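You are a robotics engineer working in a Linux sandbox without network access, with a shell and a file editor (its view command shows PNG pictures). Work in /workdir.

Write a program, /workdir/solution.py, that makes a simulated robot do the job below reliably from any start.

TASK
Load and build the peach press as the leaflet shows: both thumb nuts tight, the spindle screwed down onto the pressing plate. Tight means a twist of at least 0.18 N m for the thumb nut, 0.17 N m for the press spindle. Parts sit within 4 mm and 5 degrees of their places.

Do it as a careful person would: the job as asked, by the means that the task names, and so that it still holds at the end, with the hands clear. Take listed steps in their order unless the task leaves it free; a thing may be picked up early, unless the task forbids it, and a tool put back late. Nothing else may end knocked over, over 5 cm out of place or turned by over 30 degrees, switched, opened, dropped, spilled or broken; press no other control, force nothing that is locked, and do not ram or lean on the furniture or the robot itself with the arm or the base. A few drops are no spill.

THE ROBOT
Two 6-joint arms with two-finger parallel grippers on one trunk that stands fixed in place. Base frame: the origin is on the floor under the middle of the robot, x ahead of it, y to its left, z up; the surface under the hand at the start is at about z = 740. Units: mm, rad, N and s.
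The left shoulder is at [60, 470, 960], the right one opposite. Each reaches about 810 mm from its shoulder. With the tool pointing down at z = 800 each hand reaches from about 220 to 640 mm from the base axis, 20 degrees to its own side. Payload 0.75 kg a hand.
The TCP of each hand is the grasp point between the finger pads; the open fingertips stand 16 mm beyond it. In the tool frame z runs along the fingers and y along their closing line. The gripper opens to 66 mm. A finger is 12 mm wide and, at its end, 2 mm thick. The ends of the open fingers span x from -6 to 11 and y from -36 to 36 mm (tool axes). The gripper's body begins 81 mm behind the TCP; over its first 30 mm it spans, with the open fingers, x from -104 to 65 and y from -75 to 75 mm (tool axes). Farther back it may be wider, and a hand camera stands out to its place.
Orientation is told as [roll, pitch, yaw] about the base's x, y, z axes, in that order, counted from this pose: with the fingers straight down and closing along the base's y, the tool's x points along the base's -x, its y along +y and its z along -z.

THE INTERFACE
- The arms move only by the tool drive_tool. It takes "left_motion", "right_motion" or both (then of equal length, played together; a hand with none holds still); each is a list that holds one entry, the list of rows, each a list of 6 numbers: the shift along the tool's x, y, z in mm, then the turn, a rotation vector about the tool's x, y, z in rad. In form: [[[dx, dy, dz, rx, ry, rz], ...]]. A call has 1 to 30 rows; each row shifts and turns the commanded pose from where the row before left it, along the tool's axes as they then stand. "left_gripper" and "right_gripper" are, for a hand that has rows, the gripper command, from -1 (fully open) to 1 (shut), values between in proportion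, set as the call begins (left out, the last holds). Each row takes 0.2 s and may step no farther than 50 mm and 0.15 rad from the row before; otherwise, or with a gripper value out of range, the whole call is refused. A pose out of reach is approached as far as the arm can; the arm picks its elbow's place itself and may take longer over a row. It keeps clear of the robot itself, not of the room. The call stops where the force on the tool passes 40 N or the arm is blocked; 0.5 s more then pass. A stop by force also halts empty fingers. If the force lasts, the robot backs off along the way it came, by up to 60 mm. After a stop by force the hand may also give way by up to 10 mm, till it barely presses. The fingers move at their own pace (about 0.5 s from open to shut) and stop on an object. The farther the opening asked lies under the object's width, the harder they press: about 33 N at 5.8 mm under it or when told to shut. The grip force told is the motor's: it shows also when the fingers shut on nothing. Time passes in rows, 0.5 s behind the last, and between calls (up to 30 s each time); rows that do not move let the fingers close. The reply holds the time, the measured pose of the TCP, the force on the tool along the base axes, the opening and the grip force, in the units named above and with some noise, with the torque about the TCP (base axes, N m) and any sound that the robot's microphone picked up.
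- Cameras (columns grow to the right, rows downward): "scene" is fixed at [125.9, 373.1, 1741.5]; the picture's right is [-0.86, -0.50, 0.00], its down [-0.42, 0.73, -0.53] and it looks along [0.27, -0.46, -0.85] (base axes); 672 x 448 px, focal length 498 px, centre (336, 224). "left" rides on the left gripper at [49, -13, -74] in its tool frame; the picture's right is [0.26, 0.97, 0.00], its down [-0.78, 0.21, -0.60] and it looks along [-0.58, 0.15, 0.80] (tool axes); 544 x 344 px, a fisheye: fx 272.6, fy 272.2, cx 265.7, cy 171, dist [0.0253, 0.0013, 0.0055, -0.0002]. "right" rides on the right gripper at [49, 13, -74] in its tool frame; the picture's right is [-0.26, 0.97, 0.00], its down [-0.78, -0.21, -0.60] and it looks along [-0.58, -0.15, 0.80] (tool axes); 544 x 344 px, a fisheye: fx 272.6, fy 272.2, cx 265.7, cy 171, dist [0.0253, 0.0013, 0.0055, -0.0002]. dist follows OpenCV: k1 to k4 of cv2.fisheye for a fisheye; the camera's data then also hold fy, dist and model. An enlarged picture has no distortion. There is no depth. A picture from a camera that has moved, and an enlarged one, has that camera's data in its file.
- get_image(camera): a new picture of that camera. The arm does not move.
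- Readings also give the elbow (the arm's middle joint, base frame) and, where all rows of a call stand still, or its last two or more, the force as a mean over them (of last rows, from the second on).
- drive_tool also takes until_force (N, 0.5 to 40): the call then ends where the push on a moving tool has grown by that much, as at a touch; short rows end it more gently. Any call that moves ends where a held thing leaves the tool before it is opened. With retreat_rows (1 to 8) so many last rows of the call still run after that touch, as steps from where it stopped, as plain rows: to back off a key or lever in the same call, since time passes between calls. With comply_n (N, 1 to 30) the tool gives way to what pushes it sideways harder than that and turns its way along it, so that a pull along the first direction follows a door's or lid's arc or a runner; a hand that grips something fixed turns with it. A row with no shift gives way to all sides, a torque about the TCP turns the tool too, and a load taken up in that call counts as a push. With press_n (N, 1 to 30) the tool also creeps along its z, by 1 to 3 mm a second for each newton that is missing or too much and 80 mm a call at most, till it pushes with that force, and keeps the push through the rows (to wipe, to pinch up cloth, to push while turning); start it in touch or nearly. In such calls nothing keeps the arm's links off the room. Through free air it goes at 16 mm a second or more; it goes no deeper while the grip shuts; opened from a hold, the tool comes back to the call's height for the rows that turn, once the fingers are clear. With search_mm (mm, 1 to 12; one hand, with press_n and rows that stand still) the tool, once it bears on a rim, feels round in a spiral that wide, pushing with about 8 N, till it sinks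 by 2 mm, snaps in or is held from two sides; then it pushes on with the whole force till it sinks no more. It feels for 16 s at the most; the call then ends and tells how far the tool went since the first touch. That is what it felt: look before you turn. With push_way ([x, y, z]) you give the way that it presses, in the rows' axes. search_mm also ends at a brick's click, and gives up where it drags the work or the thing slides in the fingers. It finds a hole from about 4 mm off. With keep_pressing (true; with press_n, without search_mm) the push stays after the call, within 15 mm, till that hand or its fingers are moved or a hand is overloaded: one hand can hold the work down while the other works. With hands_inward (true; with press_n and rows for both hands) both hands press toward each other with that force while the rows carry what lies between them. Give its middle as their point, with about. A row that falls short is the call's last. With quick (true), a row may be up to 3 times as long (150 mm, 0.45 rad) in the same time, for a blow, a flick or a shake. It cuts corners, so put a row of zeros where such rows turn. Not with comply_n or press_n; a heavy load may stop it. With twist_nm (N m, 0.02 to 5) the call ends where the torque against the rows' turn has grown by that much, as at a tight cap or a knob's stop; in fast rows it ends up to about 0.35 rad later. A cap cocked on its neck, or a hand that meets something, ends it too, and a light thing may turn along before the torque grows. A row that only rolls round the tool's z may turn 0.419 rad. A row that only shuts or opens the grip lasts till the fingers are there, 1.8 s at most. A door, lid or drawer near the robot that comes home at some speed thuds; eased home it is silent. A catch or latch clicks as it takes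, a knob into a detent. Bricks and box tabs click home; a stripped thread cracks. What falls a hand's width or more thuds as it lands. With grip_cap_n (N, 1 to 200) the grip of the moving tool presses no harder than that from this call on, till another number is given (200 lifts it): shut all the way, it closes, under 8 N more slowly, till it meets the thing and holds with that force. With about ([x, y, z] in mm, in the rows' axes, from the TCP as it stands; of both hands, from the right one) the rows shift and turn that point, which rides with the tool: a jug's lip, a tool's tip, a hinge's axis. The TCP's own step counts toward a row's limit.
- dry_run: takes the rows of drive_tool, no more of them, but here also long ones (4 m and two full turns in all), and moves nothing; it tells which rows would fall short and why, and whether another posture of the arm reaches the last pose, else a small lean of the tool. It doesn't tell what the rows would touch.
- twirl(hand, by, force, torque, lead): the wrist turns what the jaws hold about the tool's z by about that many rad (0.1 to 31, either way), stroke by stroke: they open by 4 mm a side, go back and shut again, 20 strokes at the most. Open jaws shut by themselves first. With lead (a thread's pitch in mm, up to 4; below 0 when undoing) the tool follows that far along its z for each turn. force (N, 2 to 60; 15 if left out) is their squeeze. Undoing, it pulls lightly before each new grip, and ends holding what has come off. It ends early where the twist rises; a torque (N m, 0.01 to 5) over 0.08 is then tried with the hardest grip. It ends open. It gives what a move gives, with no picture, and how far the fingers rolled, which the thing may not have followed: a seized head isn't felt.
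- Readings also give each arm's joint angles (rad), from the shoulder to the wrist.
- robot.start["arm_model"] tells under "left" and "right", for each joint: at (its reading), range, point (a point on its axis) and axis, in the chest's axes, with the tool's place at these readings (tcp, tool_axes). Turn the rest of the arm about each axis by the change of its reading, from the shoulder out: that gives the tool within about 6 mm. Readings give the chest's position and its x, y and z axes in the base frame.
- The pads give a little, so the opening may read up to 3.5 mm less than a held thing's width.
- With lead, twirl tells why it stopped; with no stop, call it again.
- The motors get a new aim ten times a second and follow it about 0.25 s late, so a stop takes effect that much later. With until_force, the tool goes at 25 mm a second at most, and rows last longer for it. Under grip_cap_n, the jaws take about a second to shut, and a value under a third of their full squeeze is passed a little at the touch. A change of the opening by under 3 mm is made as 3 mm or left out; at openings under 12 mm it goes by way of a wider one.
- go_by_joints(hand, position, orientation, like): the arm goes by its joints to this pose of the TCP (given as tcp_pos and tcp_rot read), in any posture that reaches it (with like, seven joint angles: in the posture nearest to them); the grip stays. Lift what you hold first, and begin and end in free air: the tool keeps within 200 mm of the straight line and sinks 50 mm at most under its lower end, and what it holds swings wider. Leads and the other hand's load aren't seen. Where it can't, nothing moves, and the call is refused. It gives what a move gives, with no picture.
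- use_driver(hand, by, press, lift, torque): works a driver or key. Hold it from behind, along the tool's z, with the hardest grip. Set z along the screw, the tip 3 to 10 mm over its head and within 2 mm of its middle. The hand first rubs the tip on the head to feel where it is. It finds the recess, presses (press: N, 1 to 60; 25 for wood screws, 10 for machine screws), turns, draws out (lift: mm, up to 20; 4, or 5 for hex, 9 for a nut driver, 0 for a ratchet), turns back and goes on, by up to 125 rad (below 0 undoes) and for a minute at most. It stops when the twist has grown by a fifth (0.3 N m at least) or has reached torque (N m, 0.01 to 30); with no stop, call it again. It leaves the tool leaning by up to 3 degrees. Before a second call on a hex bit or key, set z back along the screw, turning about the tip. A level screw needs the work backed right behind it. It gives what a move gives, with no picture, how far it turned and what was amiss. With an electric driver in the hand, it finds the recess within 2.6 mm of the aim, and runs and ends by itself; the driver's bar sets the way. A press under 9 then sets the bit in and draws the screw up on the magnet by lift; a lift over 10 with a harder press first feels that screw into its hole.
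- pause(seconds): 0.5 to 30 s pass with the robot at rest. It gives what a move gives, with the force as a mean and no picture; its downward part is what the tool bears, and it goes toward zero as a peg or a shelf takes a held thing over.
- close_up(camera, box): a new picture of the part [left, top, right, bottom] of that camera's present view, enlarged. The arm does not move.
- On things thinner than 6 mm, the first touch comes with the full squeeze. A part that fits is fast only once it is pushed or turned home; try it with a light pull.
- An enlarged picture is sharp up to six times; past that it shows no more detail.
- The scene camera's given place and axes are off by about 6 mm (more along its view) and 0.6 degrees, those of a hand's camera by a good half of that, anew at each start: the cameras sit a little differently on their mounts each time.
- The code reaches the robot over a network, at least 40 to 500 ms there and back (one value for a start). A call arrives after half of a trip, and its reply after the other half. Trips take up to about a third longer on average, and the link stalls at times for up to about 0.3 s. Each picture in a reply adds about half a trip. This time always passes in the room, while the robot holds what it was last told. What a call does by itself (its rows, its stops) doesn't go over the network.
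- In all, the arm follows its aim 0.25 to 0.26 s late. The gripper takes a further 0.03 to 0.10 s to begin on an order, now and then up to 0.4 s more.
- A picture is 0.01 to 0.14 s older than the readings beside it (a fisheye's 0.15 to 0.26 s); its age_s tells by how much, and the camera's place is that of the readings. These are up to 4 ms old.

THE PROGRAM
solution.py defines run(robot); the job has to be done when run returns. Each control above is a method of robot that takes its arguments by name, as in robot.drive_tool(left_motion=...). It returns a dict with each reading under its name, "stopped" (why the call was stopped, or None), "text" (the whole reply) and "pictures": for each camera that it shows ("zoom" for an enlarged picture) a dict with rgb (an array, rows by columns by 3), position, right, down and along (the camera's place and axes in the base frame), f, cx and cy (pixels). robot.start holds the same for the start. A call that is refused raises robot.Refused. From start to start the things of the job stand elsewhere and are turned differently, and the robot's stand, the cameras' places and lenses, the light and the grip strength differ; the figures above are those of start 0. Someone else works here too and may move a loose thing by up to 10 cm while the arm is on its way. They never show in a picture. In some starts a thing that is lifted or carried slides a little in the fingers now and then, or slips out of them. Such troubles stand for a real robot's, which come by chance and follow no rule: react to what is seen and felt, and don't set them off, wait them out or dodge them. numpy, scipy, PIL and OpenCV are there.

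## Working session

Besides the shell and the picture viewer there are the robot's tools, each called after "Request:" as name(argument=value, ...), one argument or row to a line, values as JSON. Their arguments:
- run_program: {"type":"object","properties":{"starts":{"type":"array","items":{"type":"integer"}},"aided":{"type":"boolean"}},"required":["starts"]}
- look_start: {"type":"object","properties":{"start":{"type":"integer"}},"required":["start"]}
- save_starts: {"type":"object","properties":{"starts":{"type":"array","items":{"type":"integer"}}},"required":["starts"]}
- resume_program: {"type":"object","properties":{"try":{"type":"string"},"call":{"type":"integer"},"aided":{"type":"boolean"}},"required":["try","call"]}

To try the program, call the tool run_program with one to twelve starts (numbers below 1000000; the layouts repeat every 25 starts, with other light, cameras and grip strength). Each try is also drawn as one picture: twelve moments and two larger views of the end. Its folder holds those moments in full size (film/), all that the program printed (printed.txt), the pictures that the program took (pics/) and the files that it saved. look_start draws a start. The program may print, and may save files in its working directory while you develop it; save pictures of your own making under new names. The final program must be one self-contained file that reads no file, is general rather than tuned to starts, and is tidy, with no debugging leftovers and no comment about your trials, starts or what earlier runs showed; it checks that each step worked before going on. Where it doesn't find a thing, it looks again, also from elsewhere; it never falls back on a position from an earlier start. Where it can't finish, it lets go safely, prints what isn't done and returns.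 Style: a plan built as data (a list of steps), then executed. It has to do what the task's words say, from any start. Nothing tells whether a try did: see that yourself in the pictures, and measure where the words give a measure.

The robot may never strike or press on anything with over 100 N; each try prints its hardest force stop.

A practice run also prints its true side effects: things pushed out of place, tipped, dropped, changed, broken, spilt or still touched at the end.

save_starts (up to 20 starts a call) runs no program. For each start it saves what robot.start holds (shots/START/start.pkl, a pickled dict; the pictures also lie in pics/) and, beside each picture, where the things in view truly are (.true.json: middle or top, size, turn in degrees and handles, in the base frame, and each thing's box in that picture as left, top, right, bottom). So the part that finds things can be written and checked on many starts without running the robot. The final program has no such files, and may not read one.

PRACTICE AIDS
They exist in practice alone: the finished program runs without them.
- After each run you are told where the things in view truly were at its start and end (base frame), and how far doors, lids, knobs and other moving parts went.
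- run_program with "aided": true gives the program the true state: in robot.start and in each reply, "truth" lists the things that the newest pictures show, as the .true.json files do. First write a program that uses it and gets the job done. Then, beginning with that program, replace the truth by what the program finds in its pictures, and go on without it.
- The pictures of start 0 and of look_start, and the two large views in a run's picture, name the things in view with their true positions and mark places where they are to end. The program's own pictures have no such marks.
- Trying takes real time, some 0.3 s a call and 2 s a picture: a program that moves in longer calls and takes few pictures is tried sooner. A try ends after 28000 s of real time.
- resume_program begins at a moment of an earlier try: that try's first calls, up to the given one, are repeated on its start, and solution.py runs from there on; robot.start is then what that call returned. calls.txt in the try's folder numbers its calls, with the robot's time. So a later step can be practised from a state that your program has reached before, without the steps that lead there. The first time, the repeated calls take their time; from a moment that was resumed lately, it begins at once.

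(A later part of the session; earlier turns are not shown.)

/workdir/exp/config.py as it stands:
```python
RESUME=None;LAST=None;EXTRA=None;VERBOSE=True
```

Request:
run_program(
  starts=[1,3,4,5,6,7,8,10],
  aided=true,
)

```text
start 1: the program ran to its end; ended at 1421 s after 1064 calls; force stops 0; side effects: none; picture: runs/046_start1/film.png
truly, at the start (base frame, mm): press base middle [546.0, -41.0, 811.0], turned -94.0 degrees; juice pan middle [359.0, 92.0, 753.0], turned 58.0 degrees; drain plate middle [542.0, 218.0, 764.0], turned -96.0 degrees; press sleeve middle [383.0, 446.0, 773.0], turned -23.0 degrees; peach ring middle [325.0, -266.0, 752.0], turned -106.0 degrees; divider plate middle [551.0, 302.0, 762.0], turned -96.0 degrees; peach ring middle [303.0, -339.0, 752.0], turned -106.0 degrees; pressing plate middle [532.0, 133.0, 779.0], turned -96.0 degrees; cross bar middle [407.0, -239.0, 748.0], turned 136.0 degrees; thumb nut middle [663.0, -116.0, 748.0], turned 118.0 degrees; thumb nut middle [640.0, -299.0, 748.0], turned -99.0 degrees; press spindle middle [566.0, -496.0, 756.0], turned 87.0 degrees; fruit dish middle [314.0, -302.0, 744.0], turned -106.0 degrees; spindle rest middle [557.0, -310.0, 760.0], turned -90.0 degrees; plate board middle [542.0, 218.0, 750.0], turned -96.0 degrees
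truly, at the end (base frame, mm): press base middle [331.0, -89.0, 811.0], turned -107.0 degrees; juice pan middle [331.0, -89.0, 765.0], turned 121.0 degrees; drain plate middle [331.0, -88.0, 760.0], turned -53.0 degrees; press sleeve middle [330.0, -87.0, 789.0], turned 61.0 degrees; peach ring middle [332.0, -89.0, 793.0], turned -42.0 degrees; divider plate middle [330.0, -88.0, 782.0], turned -8.0 degrees; peach ring middle [330.0, -88.0, 772.0], turned 116.0 degrees; pressing plate middle [331.0, -87.0, 820.0], turned -72.0 degrees; cross bar middle [330.0, -90.0, 863.0], turned -107.0 degrees; thumb nut middle [353.0, -15.0, 879.0], turned 112.0 degrees; thumb nut middle [306.0, -169.0, 886.0], turned -4.0 degrees; press spindle middle [566.0, -496.0, 756.0], turned 87.0 degrees; fruit dish middle [303.0, -308.0, 744.0], turned -101.0 degrees; spindle rest middle [552.0, -311.0, 760.0], turned -87.0 degrees; plate board middle [542.0, 218.0, 750.0], turned -96.0 degrees
FAILED 11 Trouble('the second thumb nut could not be put in its place')

start 3: the program ran to its end; ended at 1458 s after 1030 calls; force stops 0; side effects: none; picture: runs/046_start3/film.png
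truly, at the start (base frame, mm): press base middle [375.0, -105.0, 811.0], turned -73.0 degrees; juice pan middle [347.0, 135.0, 753.0], turned -53.0 degrees; drain plate middle [541.0, 257.0, 764.0], turned -106.0 degrees; press sleeve middle [328.0, 329.0, 773.0], turned 61.0 degrees; peach ring middle [260.0, -309.0, 752.0], turned -57.0 degrees; divider plate middle [565.0, 339.0, 762.0], turned -106.0 degrees; peach ring middle [302.0, -373.0, 752.0], turned -57.0 degrees; pressing plate middle [517.0, 176.0, 779.0], turned -106.0 degrees; cross bar middle [584.0, -100.0, 748.0], turned -83.0 degrees; thumb nut middle [669.0, -239.0, 748.0], turned -50.0 degrees; thumb nut middle [238.0, -40.0, 748.0], turned 82.0 degrees; press spindle middle [449.0, -286.0, 756.0], turned 102.0 degrees; spindle rest middle [507.0, -360.0, 760.0], turned -90.0 degrees; fruit dish middle [281.0, -341.0, 744.0], turned -57.0 degrees
truly, at the end (base frame, mm): press base middle [375.0, -105.0, 811.0], turned -73.0 degrees; juice pan middle [375.0, -105.0, 765.0], turned -109.0 degrees; drain plate middle [375.0, -105.0, 760.0], turned -164.0 degrees; press sleeve middle [376.0, -104.0, 789.0], turned -106.0 degrees; peach ring middle [374.0, -105.0, 772.0], turned -25.0 degrees; divider plate middle [374.0, -105.0, 782.0], turned 138.0 degrees; peach ring middle [374.0, -107.0, 793.0], turned 39.0 degrees; pressing plate middle [376.0, -103.0, 820.0], turned -72.0 degrees; cross bar middle [375.0, -105.0, 863.0], turned -74.0 degrees; thumb nut middle [398.0, -180.0, 879.0], turned -58.0 degrees; thumb nut middle [353.0, -30.0, 879.0], turned -43.0 degrees; press spindle middle [375.0, -105.0, 879.0], turned 4.0 degrees; spindle rest middle [507.0, -360.0, 760.0], turned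 -90.0 degrees; fruit dish middle [281.0, -341.0, 744.0], turned -57.0 degrees; plate board middle [541.0, 257.0, 750.0], turned -106.0 degrees

start 4: the program ran to its end; ended at 1796 s after 1008 calls; force stops 0; side effects: none; picture: runs/046_start4/film.png
truly, at the start (base frame, mm): press base middle [467.0, -108.0, 811.0], turned 178.0 degrees; juice pan middle [307.0, 330.0, 753.0], turned 11.0 degrees; drain plate middle [493.0, 275.0, 764.0], turned -72.0 degrees; press sleeve middle [358.0, 85.0, 773.0], turned -165.0 degrees; peach ring middle [277.0, -364.0, 752.0], turned -96.0 degrees; divider plate middle [467.0, 356.0, 762.0], turned -72.0 degrees; peach ring middle [269.0, -440.0, 752.0], turned -96.0 degrees; pressing plate middle [520.0, 194.0, 779.0], turned -72.0 degrees; cross bar middle [605.0, -364.0, 763.0], turned -123.0 degrees; thumb nut middle [265.0, -232.0, 748.0], turned -10.0 degrees; thumb nut middle [449.0, -355.0, 748.0], turned -141.0 degrees; press spindle middle [398.0, -516.0, 756.0], turned -175.0 degrees; plate board middle [493.0, 275.0, 750.0], turned -72.0 degrees; fruit dish middle [273.0, -402.0, 744.0], turned -96.0 degrees; spindle rest middle [581.0, -361.0, 760.0], turned -73.0 degrees; leaflet middle [745.0, 15.0, 873.0], turned -94.0 degrees
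truly, at the end (base frame, mm): press base middle [346.0, -85.0, 811.0], turned 173.0 degrees; juice pan middle [346.0, -84.0, 765.0], turned 104.0 degrees; press sleeve middle [348.0, -83.0, 789.0], turned 70.0 degrees; peach ring middle [346.0, -83.0, 772.0], turned -118.0 degrees; divider plate middle [347.0, -83.0, 782.0], turned 52.0 degrees; pressing plate middle [347.0, -83.0, 820.0], turned -90.0 degrees; cross bar middle [346.0, -85.0, 863.0], turned 172.0 degrees; thumb nut middle [269.0, -75.0, 879.0], turned 18.0 degrees; thumb nut middle [423.0, -95.0, 879.0], turned -112.0 degrees; press spindle middle [346.0, -85.0, 879.0], turned -119.0 degrees; fruit dish middle [273.0, -402.0, 744.0], turned -96.0 degrees; spindle rest middle [580.0, -361.0, 760.0], turned -73.0 degrees; plate board middle [493.0, 275.0, 750.0], turned -72.0 degrees

start 5: the program ran to its end; ended at 1494 s after 969 calls; force stops 0; side effects: none; picture: runs/046_start5/film.png
truly, at the start (base frame, mm): press base middle [355.0, -33.0, 811.0], turned 40.0 degrees; juice pan middle [307.0, 171.0, 753.0], turned -99.0 degrees; drain plate middle [503.0, 281.0, 764.0], turned -99.0 degrees; press sleeve middle [326.0, 341.0, 773.0], turned -24.0 degrees; peach ring middle [318.0, -326.0, 752.0], turned -125.0 degrees; divider plate middle [516.0, 365.0, 762.0], turned -99.0 degrees; peach ring middle [275.0, -389.0, 752.0], turned -125.0 degrees; pressing plate middle [489.0, 197.0, 779.0], turned -99.0 degrees; cross bar middle [420.0, -260.0, 748.0], turned -96.0 degrees; thumb nut middle [418.0, -408.0, 748.0], turned 101.0 degrees; thumb nut middle [561.0, -22.0, 748.0], turned 170.0 degrees; press spindle middle [657.0, -333.0, 756.0], turned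 176.0 degrees; spindle rest middle [507.0, -310.0, 760.0], turned -90.0 degrees; fruit dish middle [296.0, -358.0, 744.0], turned -125.0 degrees; plate board middle [503.0, 281.0, 750.0], turned -99.0 degrees; leaflet middle [713.0, 75.0, 873.0], turned -91.0 degrees
truly, at the end (base frame, mm): press base middle [306.0, -106.0, 811.0], turned 51.0 degrees; juice pan middle [305.0, -105.0, 765.0], turned 136.0 degrees; drain plate middle [306.0, -105.0, 760.0], turned 57.0 degrees; press sleeve middle [304.0, -103.0, 789.0], turned 55.0 degrees; peach ring middle [304.0, -106.0, 793.0], turned -74.0 degrees; divider plate middle [304.0, -104.0, 782.0], turned 113.0 degrees; peach ring middle [304.0, -105.0, 772.0], turned -135.0 degrees; pressing plate middle [303.0, -105.0, 820.0], turned -155.0 degrees; cross bar middle [305.0, -106.0, 863.0], turned -129.0 degrees; thumb nut middle [355.0, -46.0, 879.0], turned 126.0 degrees; thumb nut middle [256.0, -167.0, 879.0], turned -30.0 degrees; press spindle middle [305.0, -106.0, 879.0], turned -60.0 degrees; fruit dish middle [296.0, -358.0, 744.0], turned -125.0 degrees; spindle rest middle [507.0, -310.0, 760.0], turned -90.0 degrees; plate board middle [503.0, 281.0, 750.0], turned -99.0 degrees

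start 6: the program ran to its end; ended at 1826 s after 1113 calls; force stops 0; side effects: none; picture: runs/046_start6/film.png
truly, at the start (base frame, mm): press base middle [511.0, 11.0, 811.0], turned 83.0 degrees; juice pan middle [417.0, 200.0, 753.0], turned -80.0 degrees; drain plate middle [574.0, 281.0, 764.0], turned -107.0 degrees; press sleeve middle [421.0, 443.0, 773.0], turned 161.0 degrees; peach ring middle [314.0, -225.0, 752.0], turned -84.0 degrees; divider plate middle [599.0, 362.0, 762.0], turned -107.0 degrees; peach ring middle [322.0, -300.0, 752.0], turned -84.0 degrees; pressing plate middle [548.0, 200.0, 779.0], turned -107.0 degrees; cross bar middle [501.0, -279.0, 752.0], turned 124.0 degrees; thumb nut middle [740.0, -402.0, 748.0], turned 16.0 degrees; thumb nut middle [446.0, -476.0, 748.0], turned 153.0 degrees; press spindle middle [358.0, -404.0, 756.0], turned 178.0 degrees; fruit dish middle [318.0, -263.0, 744.0], turned -84.0 degrees; plate board middle [574.0, 281.0, 750.0], turned -107.0 degrees; spindle rest middle [563.0, -351.0, 760.0], turned -92.0 degrees
truly, at the end (base frame, mm): press base middle [356.0, -72.0, 811.0], turned -14.0 degrees; juice pan middle [356.0, -72.0, 765.0], turned 18.0 degrees; drain plate middle [356.0, -71.0, 760.0], turned 133.0 degrees; press sleeve middle [356.0, -71.0, 789.0], turned -31.0 degrees; peach ring middle [356.0, -71.0, 772.0], turned -144.0 degrees; divider plate middle [356.0, -71.0, 782.0], turned -121.0 degrees; peach ring middle [356.0, -72.0, 793.0], turned -98.0 degrees; pressing plate middle [357.0, -71.0, 820.0], turned -148.0 degrees; cross bar middle [356.0, -72.0, 863.0], turned 165.0 degrees; thumb nut middle [281.0, -53.0, 879.0], turned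 59.0 degrees; thumb nut middle [432.0, -92.0, 879.0], turned -167.0 degrees; press spindle middle [356.0, -72.0, 879.0], turned -22.0 degrees; spindle rest middle [563.0, -351.0, 760.0], turned -92.0 degrees; fruit dish middle [318.0, -263.0, 744.0], turned -84.0 degrees; plate board middle [574.0, 281.0, 750.0], turned -107.0 degrees

start 7: the program ran to its end; ended at 2078 s after 1112 calls; force stops 1, the hardest at 40 N; side effects: none; picture: runs/046_start7/film.png
truly, at the start (base frame, mm): press base middle [437.0, -96.0, 811.0], turned 173.0 degrees; juice pan middle [399.0, 158.0, 753.0], turned 126.0 degrees; drain plate middle [617.0, 167.0, 764.0], turned -68.0 degrees; press sleeve middle [420.0, 294.0, 773.0], turned 109.0 degrees; peach ring middle [461.0, -254.0, 752.0], turned -89.0 degrees; divider plate middle [585.0, 246.0, 762.0], turned -68.0 degrees; peach ring middle [461.0, -330.0, 752.0], turned -89.0 degrees; pressing plate middle [649.0, 88.0, 779.0], turned -68.0 degrees; cross bar middle [701.0, -293.0, 748.0], turned 83.0 degrees; thumb nut middle [347.0, -264.0, 748.0], turned 49.0 degrees; thumb nut middle [740.0, -420.0, 748.0], turned -82.0 degrees; press spindle middle [572.0, -459.0, 756.0], turned 95.0 degrees; fruit dish middle [461.0, -292.0, 744.0], turned -89.0 degrees; spindle rest middle [605.0, -344.0, 760.0], turned -82.0 degrees
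truly, at the end (base frame, mm): press base middle [364.0, -100.0, 811.0], turned 176.0 degrees; juice pan middle [364.0, -100.0, 765.0], turned -170.0 degrees; drain plate middle [364.0, -100.0, 760.0], turned -114.0 degrees; press sleeve middle [365.0, -101.0, 789.0], turned -116.0 degrees; peach ring middle [363.0, -99.0, 772.0], turned -108.0 degrees; divider plate middle [364.0, -99.0, 782.0], turned -71.0 degrees; peach ring middle [364.0, -100.0, 793.0], turned -95.0 degrees; pressing plate middle [365.0, -101.0, 820.0], turned -124.0 degrees; cross bar middle [364.0, -100.0, 863.0], turned 176.0 degrees; thumb nut middle [442.0, -106.0, 879.0], turned 123.0 degrees; thumb nut middle [286.0, -95.0, 879.0], turned -138.0 degrees; press spindle middle [364.0, -100.0, 879.0], turned 157.0 degrees; fruit dish middle [461.0, -292.0, 744.0], turned -90.0 degrees; spindle rest middle [605.0, -344.0, 760.0], turned -82.0 degrees

start 8: the program ran to its end; ended at 693 s after 450 calls; force stops 0; side effects: none; picture: runs/046_start8/film.png
truly, at the start (base frame, mm): press base middle [542.0, 21.0, 811.0], turned 72.0 degrees; juice pan middle [358.0, 231.0, 753.0], turned 175.0 degrees; drain plate middle [589.0, 329.0, 764.0], turned -94.0 degrees; press sleeve middle [480.0, 259.0, 773.0], turned -32.0 degrees; peach ring middle [342.0, -294.0, 752.0], turned -87.0 degrees; divider plate middle [595.0, 414.0, 762.0], turned -94.0 degrees; peach ring middle [346.0, -370.0, 752.0], turned -87.0 degrees; pressing plate middle [583.0, 245.0, 779.0], turned -94.0 degrees; cross bar middle [390.0, -34.0, 748.0], turned 103.0 degrees; thumb nut middle [339.0, -173.0, 748.0], turned 25.0 degrees; thumb nut middle [536.0, -410.0, 748.0], turned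 -137.0 degrees; press spindle middle [493.0, -172.0, 756.0], turned 165.0 degrees; fruit dish middle [344.0, -332.0, 744.0], turned -87.0 degrees
truly, at the end (base frame, mm): press base middle [409.0, -55.0, 811.0], turned 129.0 degrees; juice pan middle [408.0, -55.0, 765.0], turned -12.0 degrees; drain plate middle [408.0, -55.0, 760.0], turned 49.0 degrees; press sleeve middle [480.0, 259.0, 773.0], turned -32.0 degrees; peach ring middle [407.0, -54.0, 772.0], turned -158.0 degrees; divider plate middle [595.0, 414.0, 762.0], turned -94.0 degrees; peach ring middle [346.0, -370.0, 752.0], turned -87.0 degrees; pressing plate middle [583.0, 245.0, 779.0], turned -94.0 degrees; cross bar middle [432.0, 151.0, 748.0], turned -148.0 degrees; thumb nut middle [438.0, -272.0, 748.0], turned 10.0 degrees; thumb nut middle [536.0, -410.0, 748.0], turned -137.0 degrees; press spindle middle [520.0, -227.0, 756.0], turned 105.0 degrees; plate board middle [589.0, 329.0, 750.0], turned -94.0 degrees; fruit dish middle [344.0, -332.0, 744.0], turned -87.0 degrees; spindle rest middle [607.0, -310.0, 760.0], turned -90.0 degrees
FAILED 5 Trouble('the divider plate could not be put in its place')

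start 10: the program ran to its end; ended at 1802 s after 985 calls; force stops 2, the hardest at 40 N; side effects: none; picture: runs/046_start10/film.png
truly, at the start (base frame, mm): press base middle [329.0, -138.0, 811.0], turned -143.0 degrees; juice pan middle [280.0, 102.0, 753.0], turned 177.0 degrees; drain plate middle [502.0, 264.0, 764.0], turned -106.0 degrees; press sleeve middle [278.0, 243.0, 773.0], turned -175.0 degrees; peach ring middle [296.0, -369.0, 752.0], turned -88.0 degrees; divider plate middle [525.0, 346.0, 762.0], turned -106.0 degrees; peach ring middle [298.0, -445.0, 752.0], turned -88.0 degrees; pressing plate middle [478.0, 182.0, 779.0], turned -106.0 degrees; cross bar middle [606.0, -96.0, 748.0], turned 119.0 degrees; thumb nut middle [506.0, -306.0, 748.0], turned 48.0 degrees; thumb nut middle [414.0, -308.0, 748.0], turned 8.0 degrees; press spindle middle [605.0, -366.0, 758.0], turned 52.0 degrees; fruit dish middle [297.0, -407.0, 744.0], turned -88.0 degrees; spindle rest middle [600.0, -315.0, 760.0], turned -79.0 degrees; plate board middle [502.0, 264.0, 750.0], turned -106.0 degrees; leaflet middle [781.0, -60.0, 873.0], turned -90.0 degrees
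truly, at the end (base frame, mm): press base middle [329.0, -138.0, 811.0], turned -143.0 degrees; juice pan middle [328.0, -138.0, 765.0], turned 179.0 degrees; drain plate middle [329.0, -138.0, 760.0], turned 125.0 degrees; press sleeve middle [329.0, -137.0, 789.0], turned 25.0 degrees; divider plate middle [330.0, -138.0, 782.0], turned -9.0 degrees; pressing plate middle [329.0, -136.0, 820.0], turned -176.0 degrees; cross bar middle [329.0, -138.0, 863.0], turned 38.0 degrees; thumb nut middle [391.0, -90.0, 879.0], turned 72.0 degrees; thumb nut middle [267.0, -185.0, 879.0], turned 21.0 degrees; press spindle middle [329.0, -138.0, 879.0], turned 18.0 degrees; fruit dish middle [297.0, -407.0, 744.0], turned -88.0 degrees; spindle rest middle [600.0, -315.0, 760.0], turned -79.0 degrees; plate board middle [502.0, 264.0, 750.0], turned -106.0 degrees
```

```bash
cd /workdir && for s in 1 3 4 5 6 7 8 10; do echo "== $s"; grep -E '>>|!!|tighten' runs/046_start$s/log.txt | grep -v "twist" | cut -c1-260 | awk '!seen[substr($0,index($0,"]"))]++' | head -24; done
```

```text
== 1
[767 1084s 1256] !! drive_tool ['stopped in row 7 (right hand): the torque grew by the amount asked; the commanded pose is now the measured one']
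[784 1098s 1279]   tighten 0.28 11 left -1.1 -0/0 3/0 -2/2 1/3 21/3 28/4 28/5 30/7
[787 1103s 1281] >> first thumb nut: tight at 0.28 N m
[810 1133s 1299] !! drive_tool ['stopped in row 8 (right hand): the held thing left the tool; the commanded pose is now the measured one']
[810 1133s 1299] >> second thumb nut: the second thumb nut slipped out of the fingers
[812 1135s 1300] >> second thumb nut: looking for it again
[856 1187s 1346] >> second thumb nut: it does not sit well, taking it up again
[878 1213s 1369] !! drive_tool ['stopped in row 1 (right hand): the held thing left the tool; the commanded pose is now the measured one']
== 3
[250 376s 443] >> first peach ring: it does not sit well, taking it up again
[668 934s 1108] !! drive_tool ['stopped in row 8 (right hand): the torque grew by the amount asked; the commanded pose is now the measured one']
[694 958s 1144]   tighten 0.29 14 left 0.8 2/0 0/1 1/2 -2/3 18/4 17/4 25/6 22/7 23/9 28/10 30/11
[697 962s 1146] >> first thumb nut: tight at 0.29 N m
[736 1010s 1206] >> second thumb nut: it does not go down, trying again
[872 1220s 1600]   tighten 0.28 12 left -0.5 1/0 1/1 2/2 2/3 23/3 26/4 28/6 29/7 31/9
[875 1224s 1602] >> second thumb nut: tight at 0.28 N m
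[1005 1428s 1922] !! drive_tool ['stopped in row 30 (right hand): the torque grew by the amount asked; the commanded pose is now the measured one']
[1024 1446s 1952]   tighten 0.29 12 left -1.2 1/0 3/0 5/1 5/3 26/3 32/4 29/6 31/7 34/8
[1027 1450s 1954] >> press spindle: tight at 0.29 N m
== 4
[98 223s 332] !! drive_tool ['stops so far: 1', 'stopped in row 18 (left hand): the arm was blocked; the commanded pose is now the measured one']
[130 285s 371] !! drive_tool ['stops so far: 1', 'stopped in row 6 (left hand): the held thing left the tool; the commanded pose is now the measured one']
[130 285s 371] >> juice pan: the juice pan slipped out of the fingers
[132 287s 372] >> juice pan: looking for it again
[586 1056s 1142] !! drive_tool ['stops so far: 1', 'stopped in row 8 (right hand): the torque grew by the amount asked; the commanded pose is now the measured one']
[610 1087s 1191]   tighten 0.29 14 left -0.4 0/0 3/2 3/2 0/3 17/3 24/5 27/6 25/8 28/9 30/10 31/11
[613 1093s 1194] >> first thumb nut: tight at 0.29 N m
[728 1321s 1557] !! drive_tool ['stops so far: 1', 'stopped in row 10 (right hand): the torque grew by the amount asked; the commanded pose is now the measured one']
[766 1368s 1676]   tighten 0.28 31 left 0.1 2/0 2/0 3/2 -1/2 15/3 17/5 13/6 14/8 17/9 9/11 12/13 -0/14 -4/16 -5/18 -2/19 3/21 2/22 4/24 -2/25 0/27 6/28 16/28 19/30 25/31 27/33 30/33 28/35 31/36
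[769 1374s 1679] >> second thumb nut: tight at 0.28 N m
[814 1442s 1757] >> press spindle: it does not sit well, taking it up again
[983 1756s 2231] !! drive_tool ['stops so far: 1', 'stopped in row 30 (right hand): the torque grew by the amount asked; the commanded pose is now the measured one']
[1002 1782s 2257]   tighten 0.29 9 left -1.6 0/0 2/2 1/2 5/4 26/4 37/5
[1005 1787s 2260] >> press spindle: tight at 0.29 N m
== 5
[578 877s 1050] !! drive_tool ['stopped in row 11 (right hand): the torque grew by the amount asked; the commanded pose is now the measured one']
[619 919s 1143]   tighten 0.31 28 left 0.3 4/0 2/1 4/2 -2/4 12/4 11/5 10/7 9/9 11/10 -5/12 -10/15 -7/15 -2/16 3/18 -2/20 -4/21 5/22 10/23 18/25 21/25 28/27 29/28 28/29 28/31 37/32
[622 923s 1145] >> first thumb nut: tight at 0.31 N m
[770 1163s 1557]   tighten 0.28 15 left -0.7 7/0 5/1 3/3 1/3 16/4 21/5 23/6 22/8 28/9 26/10 31/12 34/13
[773 1168s 1559] >> second thumb nut: tight at 0.28 N m
[818 1233s 1630] >> press spindle: it does not sit well, taking it up again
[947 1463s 2038] !! drive_tool ['stopped in row 5 (right hand): the torque grew by the amount asked; the commanded pose is now the measured one']
[963 1481s 2061]   tighten 0.28 10 left -0.9 4/0 4/1 4/2 2/2 21/3 30/4 31/5
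[966 1486s 2063] >> press spindle: tight at 0.28 N m
== 6
[552 893s 839] >> first thumb nut: it does not go down, trying again
[660 1087s 1167] !! drive_tool ['stopped in row 5 (right hand): the torque grew by the amount asked; the commanded pose is now the measured one']
[677 1107s 1197]   tighten 0.28 11 left 0.7 8/0 2/2 1/2 5/3 22/4 34/4 28/6 37/7
[680 1112s 1199] >> first thumb nut: tight at 0.28 N m
[806 1343s 1561] !! drive_tool ['stopped in row 7 (right hand): the torque grew by the amount asked; the commanded pose is now the measured one']
[830 1370s 1600]   tighten 0.28 12 left 0.1 4/0 1/0 0/2 0/3 21/3 23/5 28/5 30/7 28/8
[833 1375s 1603] >> second thumb nut: tight at 0.28 N m
[869 1433s 1659] >> press spindle: it does not sit well, taking it up again
[1087 1788s 2175] !! drive_tool ['stopped in row 3 (right hand): the torque grew by the amount asked; the commanded pose is now the measured one']
[1107 1813s 2202]   tighten 0.31 10 left -0.9 3/0 1/1 4/2 -0/3 25/3 29/4 37/6
[1110 1818s 2205] >> press spindle: tight at 0.31 N m
== 7
[146 316s 397] >> juice pan: it does not sit well, taking it up again
[464 837s 747] !! drive_tool ['stops so far: 1, the hardest at 40 N', 'stopped in row 4 (right hand): the force on the tool passed its limit at 40 N (the readings are from after the stop); the commanded pose is now the measured one']
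[464 837s 747] >> The right arm was stopped on its way.
[544 969s 911] >> press base: the first thumb nut is not tight yet
[546 974s 913] >> press base: looking for it again
[656 1220s 1330] !! drive_tool ['stops so far: 1, the hardest at 40 N', 'stopped in row 9 (right hand): the torque grew by the amount asked; the commanded pose is now the measured one']
[692 1267s 1449]   tighten 0.28 27 left -0.9 4/0 3/2 1/2 7/3 -1/5 8/6 7/7 10/8 7/10 11/11 13/13 13/14 19/15 18/16 19/18 21/19 23/21 26/22 25/23 30/25 24/27 25/28 33/30 31/31
[695 1272s 1452] >> first thumb nut: tight at 0.28 N m
[811 1516s 1868] !! drive_tool ['stops so far: 1, the hardest at 40 N', 'stopped in row 11 (right hand): the torque grew by the amount asked; the commanded pose is now the measured one']
[852 1569s 1988]   tighten 0.13 31 left -0.4 1/0 3/2 2/2 2/4 2/5 6/6 9/7 4/9 8/10 2/12 7/13 6/15 9/16 6/18 8/19 7/21 5/22 7/24 2/25 4/27 6/28 7/30 9/31 9/32 5/34 15/36 12/37 17/38
[856 1577s 2009] !! drive_tool ['stops so far: 1, the hardest at 40 N', 'stopped in row 4 (right hand): the torque grew by the amount asked; the commanded pose is now the measured one']
[879 1606s 2067]   tighten 0.29 16 left -0.2 0/0 8/1 -1/2 -2/3 -4/5 4/6 9/7 8/8 16/10 22/11 26/12 28/13 33/14
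[882 1612s 2069] >> second thumb nut: tight at 0.29 N m
[929 1709s 2163] >> press spindle: it does not sit well, taking it up again
[1081 2030s 2676] !! drive_tool ['stops so far: 1, the hardest at 40 N', 'stopped in row 30 (right hand): the torque grew by the amount asked; the commanded pose is now the measured one']
[1106 2064s 2732]   tighten 0.28 16 left -2.9 -2/0 3/1 3/2 2/3 18/4 20/5 28/6 21/8 24/10 22/11 23/12 26/14 33/15
[1109 2069s 2734] >> press spindle: tight at 0.28 N m
== 8
[93 180s 326] >> cross bar: looking for it again
[213 364s 466] !! drive_tool ['stops so far: 1', 'stopped in row 17 (left hand): the arm was blocked; the commanded pose is now the measured one']
[388 601s 632] >> divider plate: the divider plate is out of reach
[390 607s 635] >> divider plate: looking for it again
== 10
[451 790s 720] !! drive_tool ['stops so far: 1, the hardest at 40 N', 'stopped in row 4 (left hand): the force on the tool passed its limit at 40 N (the readings are from after the stop); the commanded pose is now the measured one']
[451 790s 720] >> The left arm was stopped on its way.
[454 795s 725] !! drive_tool ['stops so far: 2, the hardest at 40 N', 'stopped in row 4 (left hand): the force on the tool passed its limit at 40 N (the readings are from after the stop); the commanded pose is now the measured one']
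[625 1114s 1169] !! drive_tool ['stops so far: 2, the hardest at 40 N', 'stopped in row 11 (right hand): the torque grew by the amount asked; the commanded pose is now the measured one']
[645 1141s 1203]   tighten 0.3 10 left 0.6 4/0 4/-0 -1/2 0/2 15/3 34/4 30/5
[648 1146s 1206] >> first thumb nut: tight at 0.30 N m
[780 1409s 1647] !! drive_tool ['stops so far: 2, the hardest at 40 N', 'stopped in row 5 (right hand): the torque grew by the amount asked; the commanded pose is now the measured one']
[806 1443s 1705]   tighten 0.29 15 left -0.5 2/0 5/1 1/2 3/3 18/4 23/5 28/5 27/8 32/9 26/11 35/12 28/13
[809 1448s 1708] >> second thumb nut: tight at 0.29 N m
[846 1522s 1780] >> press spindle: it does not sit well, taking it up again
[958 1760s 2174] !! drive_tool ['stops so far: 2, the hardest at 40 N', 'stopped in row 30 (right hand): the torque grew by the amount asked; the commanded pose is now the measured one']
[979 1788s 2210]   tighten 0.28 11 left -1.9 6/0 -3/2 8/3 8/4 22/4 26/5 30/7 35/8
[982 1793s 2212] >> press spindle: tight at 0.28 N m
```

```bash
cd /workdir && tail -45 runs/046_start8/log.txt | cut -c1-200; sed -n 90,140p exp/harness.py
```

```text
[351 553s 596]   is_seated DRAIN e0.88 p0.73 s0.97 moved [ 0.4  0.3 -0.9] [-0.4  0.9  0. ] truth [  5.5 -10.   -0.3]
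[351 553s 596] == 4 first peach ring
[357 563s 602]   recheck RING e0.92 p0.60 s1.00 moved [0.9 1.5 2.5] [-0.1  0.1 -0. ] truth [ 1.9 -9.2  0.5]
[361 568s 604]     settle True 2 [ 0.3 -0.1  1.9] [ 0.1 -0.3  0.2] F [ 4.7  2.7 -0.2]
[364 571s 605]     settle True 3 [ 0.4  0.3 -0.4] [ 0.4 -0.3 -0.2] F [ 3.3  2.8 -1. ]
[370 576s 608]     settle True 6 [-0.4  0.2 -0.5] [ 0.5 -0.3 -0. ] F [ 5.1  3.6 -0.4]
[371 580s 610]   grip right 49.0 2.5 tilt 12 q [0.56, 0.49, 2.01, 0.01, 0.85, -0.12]
[376 588s 617]   ~ look ring1(407,-57,792,-156,1)
[376 588s 618]   measure_load RING e0.92 p0.67 s0.80 moved [-0.4  0.5  1.8] [ 0.2  0.1 -0. ] truth [ 4.4 -9.7 -1. ]
[376 588s 618]   measure PRESS e0.53 p0.50 s0.31 moved [ 0.6  0.5 -0.3] [ 0.1 -0.2  0.6] truth [  4.7 -11.    0.2]
[380 593s 621]     settle True 3 [-0.2 -0.4 -0.6] [-0.2 -0.6 -0.4] F [-3.6 -3.8 -0.3]
[383 595s 624]     settle False 3 [-1.1  0.9 -0.7] [ 0.6 -0.  -1.8] F [ 5.4  5.4 -0.2]
[388 601s 629]   measure PRESS e0.65 p0.23 s0.44 moved [-0.6 -0.4 -0.4] [-0.1  0.1  0.2] truth [  4.9 -11.1   0.1]
[388 601s 629]   is_seated RING e0.96 p0.70 s1.00 moved [-1.7 -1.   0.1] [-0.2  0.1  0. ] truth [ 5.2 -9.8 -0.3]
[388 601s 629] == 5 divider plate
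[388 601s 632] >> divider plate: the divider plate is out of reach
[390 607s 635] >> divider plate: looking for it again
[395 615s 644] >> divider plate: the divider plate is out of reach
[397 620s 646] >> divider plate: looking for it again
[400 622s 651] >> divider plate: the divider plate is out of reach
[402 628s 653] >> divider plate: looking for it again
[405 630s 658] >> divider plate: the divider plate is out of reach
[407 635s 659] >> divider plate: looking for it again
[410 637s 663] >> divider plate: the divider plate is out of reach
[412 641s 665] >> divider plate: looking for it again
[415 643s 669] >> divider plate: the divider plate is out of reach
[417 647s 671] >> divider plate: looking for it again
[420 650s 676] >> divider plate: the divider plate is out of reach
[422 655s 678] >> divider plate: looking for it again
[425 657s 682] >> divider plate: the divider plate is out of reach
[427 662s 684] >> divider plate: looking for it again
[430 664s 689] >> divider plate: the divider plate is out of reach
[432 669s 691] >> divider plate: looking for it again
[435 671s 696] >> divider plate: the divider plate is out of reach
[437 676s 698] >> divider plate: looking for it again
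[440 678s 703] >> divider plate: the divider plate is out of reach
[442 683s 705] >> divider plate: looking for it again
[445 685s 710] >> divider plate: the divider plate is out of reach
[447 691s 712] >> divider plate: looking for it again
[450 693s 714] Traceback (most recent call last):
  File "solution.py", line 2166, in run
  File "solution.py", line 1965, in seat_part
<run_path>.Trouble: the divider plate could not be put in its place


    n=SPY.n;TW.clear();t=_tighten(self);log('  tighten',round(t,2),SPY.n-n,'left',round(self.left_to_go(),1),' '.join(f'{100*a:.0f}/{100*(b-TW[0][1]):.0f}' for a,b in TW));return t
TW=[];_twist=Arm.twist
def twist(self):
    t=_twist(self);TW.append((t,self.joints[5]));return t
Arm.twist=twist
Screwing.tighten=tighten
def state(job,i):
    return dict(i=i,n=SPY.n,arms=[{k:v for k,v in a.__dict__.items() if k not in('robot','held')}|{'held':a.held and a.held.name} for a in job.arms],poses={k:t.pose for k,t in job.named.items()},seated={t.name:p for t,p in job.press.seated.items()},room=(job.room.front,job.room.right,job.room.floor))
def restore(robot,S):
    st=dict(robot.r.start);st['pictures']={a['side']:a['lens'] for a in S['arms']}
    for a in S['arms']:
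        for k,v in(('_tcp_pos',[400,0,1000]),('_tcp_rot',[0,0,0]),('_opening',66),('_ft_force',[0]*3),('_ft_torque',[0]*3),('_joint angles',[0]*7)):st.setdefault(a['side']+k,v)
    robot.start=st;job=Job(robot)
    for a,d in zip(job.arms,S['arms']):a.__dict__.update(d);a.held=d['held'] and job.named[d['held']]
    for k,p in S['poses'].items():job.named[k].pose=p
    for k,p in S['seated'].items():job.named[k].pose=job.base.pose@p;job.press.add(job.named[k])
    job.room.front,job.room.right,job.room.floor=S['room'];return job
def run(robot):
    global SPY,JOB
    SPY=Spy(robot);first=0
    if RESUME:
        S=pickle.load(open(f'/workdir/runs/{RESUME[0]}/state{RESUME[1]}.pkl','rb'));SPY.n=S['n'];job=restore(SPY,S);first=S['i']
    else:job=Job(SPY)
    JOB=job
    try:
        for i,(title,action,details) in list(enumerate(PLAN))[first:LAST]:
            log('==',i,title);action(job,**details);pickle.dump(state(job,i+1),open(f'state{i+1}.pkl','wb'))
            if i==0:
                pickle.dump(VIEWS,open('survey.pkl','wb'));log('found','; '.join(f'{k} {t.middle.round().astype(int).tolist()}' for k,t in job.named.items()),job.room.front,job.room.right)
        log('== end')
        if EXTRA:exec(open(EXTRA).read(),dict(globals(),job=job,robot=SPY))
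    except Exception as e:log(''.join(l+'\n' for l in traceback.format_exc().split('\n') if 'File' in l or l[:1]!=' ')[-600:]);builtins.print('FAILED',i,repr(e)[:150])
    pickle.dump(FITS,open('fits.pkl','wb'));pickle.dump(VIEWS,open('survey.pkl','wb'))
```

```bash
cd /workdir && awk -F'[][ ]' '$2>=786' runs/046_start1/log.txt | grep -v settle | cut -c1-190 | head -90
```

```text
[787 1103s 1281] >> first thumb nut: tight at 0.28 N m
[787 1103s 1281] == 11 second thumb nut, tight
[792 1112s 1286]   ~ look pan(331,-89,765,121,0) sleeve(330,-87,789,61,0)
[792 1112s 1287]   recheck NUT e0.78 p1.00 s1.00 moved [0.2 0.  0.2] [-0.  0.  0.] truth [-3.3 -0.7  0.7]
[808 1129s 1295]   grip right 27.0 32.9 tilt 12 q [0.31, 0.99, 1.0, -0.05, 0.93, 0.04]
[810 1133s 1299] !! drive_tool ['stopped in row 8 (right hand): the held thing left the tool; the commanded pose is now the measured one']
[810 1133s 1299] >> second thumb nut: the second thumb nut slipped out of the fingers
[812 1135s 1300] >> second thumb nut: looking for it again
[822 1146s 1308]   recheck NUT e0.56 p1.00 s0.94 moved [ 0.1 -1.2 -2.1] [-0.1  0.  -0. ] truth [-4.9 -1.7 -1.3]
[822 1146s 1308]   recheck NUT e0.63 p1.00 s0.94 moved [ 0.9 -0.2 -4. ] [-0.6  0.3 -2. ] truth [-4.1 -0.6 -3.2]
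[834 1159s 1316]   grip right 27.0 33.1 tilt 11 q [0.53, 0.96, 1.06, 0.07, 0.94, -0.6]
[839 1166s 1324]   measure_load NUT e0.50 p0.92 s0.65 moved [-0.5 -0.1 -1.2] [-0.9  1.9 -0. ] truth [-6.1 -2.7 -0. ]
[839 1166s 1324]   measure_load NUT e0.62 p0.92 s0.68 moved [ 2.1  4.  -5.2] [2.8 1.4 0.7] truth [-3.5  0.7 -4.1]
[839 1166s 1325]   measure PRESS e0.65 p0.54 s0.50 moved [ 0.5 -0.6  0.5] [-0.2 -0.7 -0.2] truth [-3.6 -0.6  3. ]
[842 1170s 1329]   measure_load NUT e0.63 p0.71 s0.70 moved [ 0.3  0.2 -0.3] [-0.2 -1.3 -0. ] truth [-2.6  0.2 -5.1]
[842 1170s 1329]   measure_load NUT e0.55 p0.67 s0.68 moved [ 0.8  0.9 -0.9] [ 2.1 -0.8 -0.3] truth [-2.1  0.5 -5.8]
[842 1170s 1330]   measure PRESS e0.60 p0.65 s0.53 moved [-0.2  0.3  0.1] [-0.1 -0.2 -0. ] truth [-3.6 -0.1  2.6]
[856 1187s 1345]   measure PRESS e0.74 p0.64 s0.66 moved [0.2 0.  0.4] [ 0.  -0.6 -0. ] truth [-3.7 -0.4  2.9]
[856 1187s 1346]   is_seated NUT e0.41 p1.00 s1.00 moved [-4.1 -2.9 -0.9] [-0.2 -0.3  0. ] truth [-8.7 -3.6  6.7]
[856 1187s 1346]   is_seated NUT e0.68 p1.00 s1.00 moved [  0.8   1.1 -10.8] [-0.2  1.1  0. ] truth [-3.5  0.5 -3.2]
[856 1187s 1346] >> second thumb nut: it does not sit well, taking it up again
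[860 1192s 1350]   recheck NUT e0.60 p0.68 s1.00 moved [0.2 0.2 0. ] [-0.1 -0.1 -0. ] truth [-3.3  0.7 -3.1]
[860 1192s 1350]   recheck NUT e0.49 p0.63 s1.00 moved [ 0.4 -1.7  0.5] [-11.3   1.7   0.1] truth [-2.9  0.4 -2.9]
[872 1204s 1359]   grip right 28.9 32.9 tilt 1 q [0.91, 0.25, 1.82, -0.03, 1.06, -0.4]
[877 1210s 1366]   measure_load NUT e0.38 p1.00 s0.68 moved [-1.  -1.3 -1.3] [ 0.9 -0.6 -0. ] truth [-5.5 -2.1 -0.2]
[877 1210s 1366]   measure_load NUT e0.50 p0.66 s0.69 moved [-0.4 -0.8 -2.8] [-12.    3.9  -2.1] truth [-3.6 -0.2 -1.9]
[877 1210s 1367]   measure PRESS e0.64 p0.79 s0.37 moved [-0.3 -0.1  0. ] [ 0.1 -0.5 -0.1] truth [-3.5 -0.7  2.5]
[878 1213s 1369] !! drive_tool ['stopped in row 1 (right hand): the held thing left the tool; the commanded pose is now the measured one']
[878 1213s 1369] >> second thumb nut: the second thumb nut slipped out of the fingers
[880 1215s 1370] >> second thumb nut: looking for it again
[889 1224s 1379]   recheck NUT e0.53 p0.95 s1.00 moved [ 0.7  1.6 -2.8] [-0.1  0.2  0. ] truth [-4.5  0.1 -1.6]
[889 1224s 1379]   recheck NUT e0.57 p1.00 s1.00 moved [ 0.6  2.4 -3.1] [3.9 0.  2.2] truth [-4.5  0.4 -1.8]
[899 1236s 1389]   grip right 27.0 32.7 tilt 1 q [0.93, 0.35, 1.67, -0.06, 1.11, -0.13]
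[903 1241s 1396]   measure_load NUT e0.49 p0.77 s0.66 moved [-0.1  1.  -2.9] [-1.3  2.1 -0. ] truth [-4.5 -0.1 -2.5]
[903 1241s 1396]   measure_load NUT e0.19 p1.00 s0.62 moved [-0.6  1.8 -1.7] [-8.1 14.2 -5.1] truth [-3.1  1.6 -1.5]
[903 1241s 1397]   measure PRESS e0.64 p0.87 s0.38 moved [ 0.4 -0.  -0. ] [ 0.1 -0.6 -0.1] truth [-3.4 -0.5  2.5]
[916 1256s 1416]   measure PRESS e0.74 p0.64 s0.65 moved [0.  0.1 0.5] [ 0.1 -0.5  0.1] truth [-3.5 -0.4  3. ]
[916 1256s 1416]   is_seated NUT e0.46 p1.00 s1.00 moved [-3.1 -2.3 -1.1] [ 0.6 -1.2  0. ] truth [-7.6 -3.   6.7]
[916 1256s 1417]   is_seated NUT e0.62 p1.00 s1.00 moved [  0.1   1.2 -10.2] [ 0.8  2.8 -0.7] truth [-3.7  0.5 -2.5]
[916 1256s 1417] >> second thumb nut: it does not sit well, taking it up again
[920 1261s 1421]   recheck NUT e0.56 p0.66 s1.00 moved [-0.2 -0.3  0.6] [ 0.  -0.1  0. ] truth [-3.9  0.1 -1.9]
[920 1261s 1422]   recheck NUT e0.55 p0.65 s1.00 moved [ 0.1  0.  -0.3] [0.4 0.6 0. ] truth [-3.5  0.4 -2.7]
[931 1273s 1430]   grip right 27.7 32.8 tilt 3 q [0.89, 0.25, 1.83, 0.01, 1.06, -0.43]
[936 1279s 1439]   measure_load NUT e0.37 p1.00 s0.66 moved [-0.5 -0.8 -0.9] [0.6 0.8 0. ] truth [-6.6 -3.2  1.1]
[936 1279s 1439]   measure_load NUT e0.53 p1.00 s0.70 moved [ 1.3  2.9 -5.6] [ 1.3 -0.3  2.5] truth [-4.  -0.3 -3.6]
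[936 1279s 1440]   measure PRESS e0.62 p0.80 s0.38 moved [-0.4  0.1  0.1] [ 0.1 -0.5 -0.1] truth [-3.7 -0.7  2.6]
[939 1283s 1444]   measure_load NUT e0.56 p0.85 s0.70 moved [ 0.3  0.3 -0.7] [-0.7  0.1 -0. ] truth [-3.1  0.  -4.3]
[939 1283s 1444]   measure_load NUT e0.55 p0.85 s0.69 moved [ 0.7  0.5 -1. ] [-0.4 -2.  -0.1] truth [-3.   0.1 -4.6]
[939 1283s 1444]   measure PRESS e0.62 p0.85 s0.36 moved [ 0.  -0.1  0.2] [ 0.1 -0.6  0.1] truth [-3.6 -0.8  2.6]
[957 1302s 1464]   measure PRESS e0.69 p0.68 s0.65 moved [0.3 0.1 0.6] [ 0.  -0.6  0. ] truth [-3.6 -0.5  3.1]
[957 1302s 1464]   is_seated NUT e0.45 p1.00 s1.00 moved [-1.9 -2.2 -1.3] [ 0.5 -0.7  0. ] truth [-7.  -2.5  6.5]
[957 1302s 1464]   is_seated NUT e0.58 p1.00 s1.00 moved [-0.1  1.3 -9.7] [-0.2  1.9  1.1] truth [-4.   0.4 -1.9]
[957 1302s 1464] >> second thumb nut: it does not sit well, taking it up again
[961 1306s 1468]   recheck NUT e0.59 p0.81 s1.00 moved [ 0.2  0.3 -1.3] [-0.  -0.1  0. ] truth [-3.8  0.8 -3.2]
[961 1306s 1468]   recheck NUT e0.60 p0.81 s1.00 moved [ 0.5  0.  -1.2] [-1.  -1.4  0.4] truth [-3.7  0.5 -3.1]
[974 1320s 1476]   grip right 29.3 33.3 tilt 2 q [0.9, 0.24, 1.83, -0.0, 1.05, -0.48]
[979 1326s 1482]   measure_load NUT e0.50 p0.86 s0.73 moved [-0.5  0.3 -3.8] [-1.9  0.5  0. ] truth [-4.5 -0.3 -2.6]
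[979 1326s 1482]   measure_load NUT e0.53 p0.87 s0.73 moved [-0.   1.7 -5.3] [ 0.5 -0.3  0.8] truth [-3.7  0.5 -4.1]
[979 1326s 1482]   measure PRESS e0.68 p0.81 s0.36 moved [-0.4 -0.1 -0. ] [ 0.1 -0.5 -0.2] truth [-3.6 -0.9  2.5]
[996 1344s 1507]   ~ look bar(330,-90,863,-107,0)
[996 1344s 1507]   measure PRESS e0.72 p0.74 s0.66 moved [ 0.3 -0.   0.5] [-0.  -0.6  0.1] truth [-3.7 -0.6  3. ]
[996 1344s 1508]   is_seated NUT e0.41 p1.00 s1.00 moved [-1.  -1.7 -0.7] [-0.6 -0.3  0. ] truth [-6.4 -1.7  7. ]
[996 1344s 1508]   is_seated NUT e0.60 p1.00 s1.00 moved [-0.2  0.6 -9.9] [-0.5  0.2  0.1] truth [-4.4 -0.2 -2.2]
[996 1344s 1508] >> second thumb nut: it does not sit well, taking it up again
[1000 1349s 1512]   recheck NUT e0.66 p0.74 s1.00 moved [ 0.1  0.5 -0.7] [-0.1  0.  -0. ] truth [-4.1  0.2 -2.9]
[1000 1349s 1512]   recheck NUT e0.64 p0.74 s1.00 moved [-0.1  0.6 -0.4] [1.7 0.6 0.6] truth [-4.2  0.1 -2.6]
[1012 1362s 1521]   grip right 27.4 32.4 tilt 1 q [0.91, 0.23, 1.86, -0.04, 1.02, -0.39]
[1017 1367s 1529]   measure_load NUT e0.39 p0.89 s0.66 moved [-0.4 -0.5 -2.6] [-2.1 -0.2  0. ] truth [-5.  -1.5 -2.1]
[1017 1367s 1529]   measure_load NUT e0.50 p0.95 s0.69 moved [-0.8  2.  -5.3] [0.2 3.1 0.3] truth [-3.3 -0.1 -4.8]
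[1017 1367s 1530]   measure PRESS e0.62 p0.70 s0.37 moved [-0.   0.2  0.2] [ 0.1 -0.6  0. ] truth [-3.7 -0.6  2.7]
[1029 1380s 1541]   measure PRESS e0.72 p0.65 s0.63 moved [-0.1  0.1  0.3] [ 0.  -0.6 -0. ] truth [-3.9 -0.6  2.8]
[1029 1380s 1541]   is_seated NUT e0.43 p1.00 s1.00 moved [ 0.8 -3.2 -1.9] [0.4 0.  0. ] truth [-3.6  1.3 -1.4]
[1029 1380s 1541]   is_seated NUT e0.59 p1.00 s1.00 moved [ 1.4 -1.9  1.4] [15.  -2.6  0. ] truth [-4.1  0.5  1.6]
[1029 1380s 1541] >> second thumb nut: it does not sit well, taking it up again
[1033 1384s 1545]   recheck NUT e0.30 p1.00 s1.00 moved [ 0.5 -2.   1.5] [ 0.1  0.  -0. ] truth [-5.  -1.1  1.1]
[1033 1384s 1545]   recheck NUT e0.38 p1.00 s1.00 moved [ 1.5  1.5 -1.8] [10.8  0.1  2.7] truth [-2.2 -0.  -1.6]
[1033 1384s 1545] >> second thumb nut: looking for it again
[1040 1392s 1552]   recheck NUT e0.28 p1.00 s1.00 moved [-2.  -0.7 -0.5] [ 0. -0. -0.] truth [-5.7 -0.6  2.4]
[1040 1392s 1552]   recheck NUT e0.38 p1.00 s1.00 moved [-0.5  2.  -1.2] [10.4 -3.7  3.8] truth [-4.6  0.6  1.7]
[1040 1392s 1552] >> second thumb nut: looking for it again
[1047 1400s 1559]   recheck NUT e0.32 p1.00 s1.00 moved [-2.3 -1.3  0.6] [ 0.  -0.1  0. ] truth [-6.2 -1.5  3.7]
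[1047 1400s 1559]   recheck NUT e0.36 p1.00 s1.00 moved [-0.4  1.8 -1.3] [10.6 -4.7  3.2] truth [-4.7  0.1  2. ]
[1047 1400s 1559] >> second thumb nut: looking for it again
[1054 1409s 1567]   recheck NUT e0.40 p1.00 s1.00 moved [-0.4 -4.7  0.1] [-0.  -0.1  0. ] truth [-4.2 -3.7  2.2]
[1054 1409s 1567]   recheck NUT e0.29 p1.00 s1.00 moved [ 0.9 -1.4 -0.8] [ 8.6 -5.8 -0.2] truth [-3.7 -1.5  1.6]
[1054 1409s 1567] >> second thumb nut: looking for it again
[1061 1417s 1574]   recheck NUT e0.37 p1.00 s1.00 moved [-1.9 -2.1  0.6] [ 0. -0.  0.] truth [-5.3 -1.3  1.9]
[1061 1417s 1575]   recheck NUT e0.35 p1.00 s1.00 moved [ 1.2 -1.5 -1.7] [ 6.4 -7.3 -0.8] truth [-3.  -1.3 -0.4]
[1061 1417s 1575] >> second thumb nut: looking for it again
[1064 1420s 1578] Traceback (most recent call last):
```

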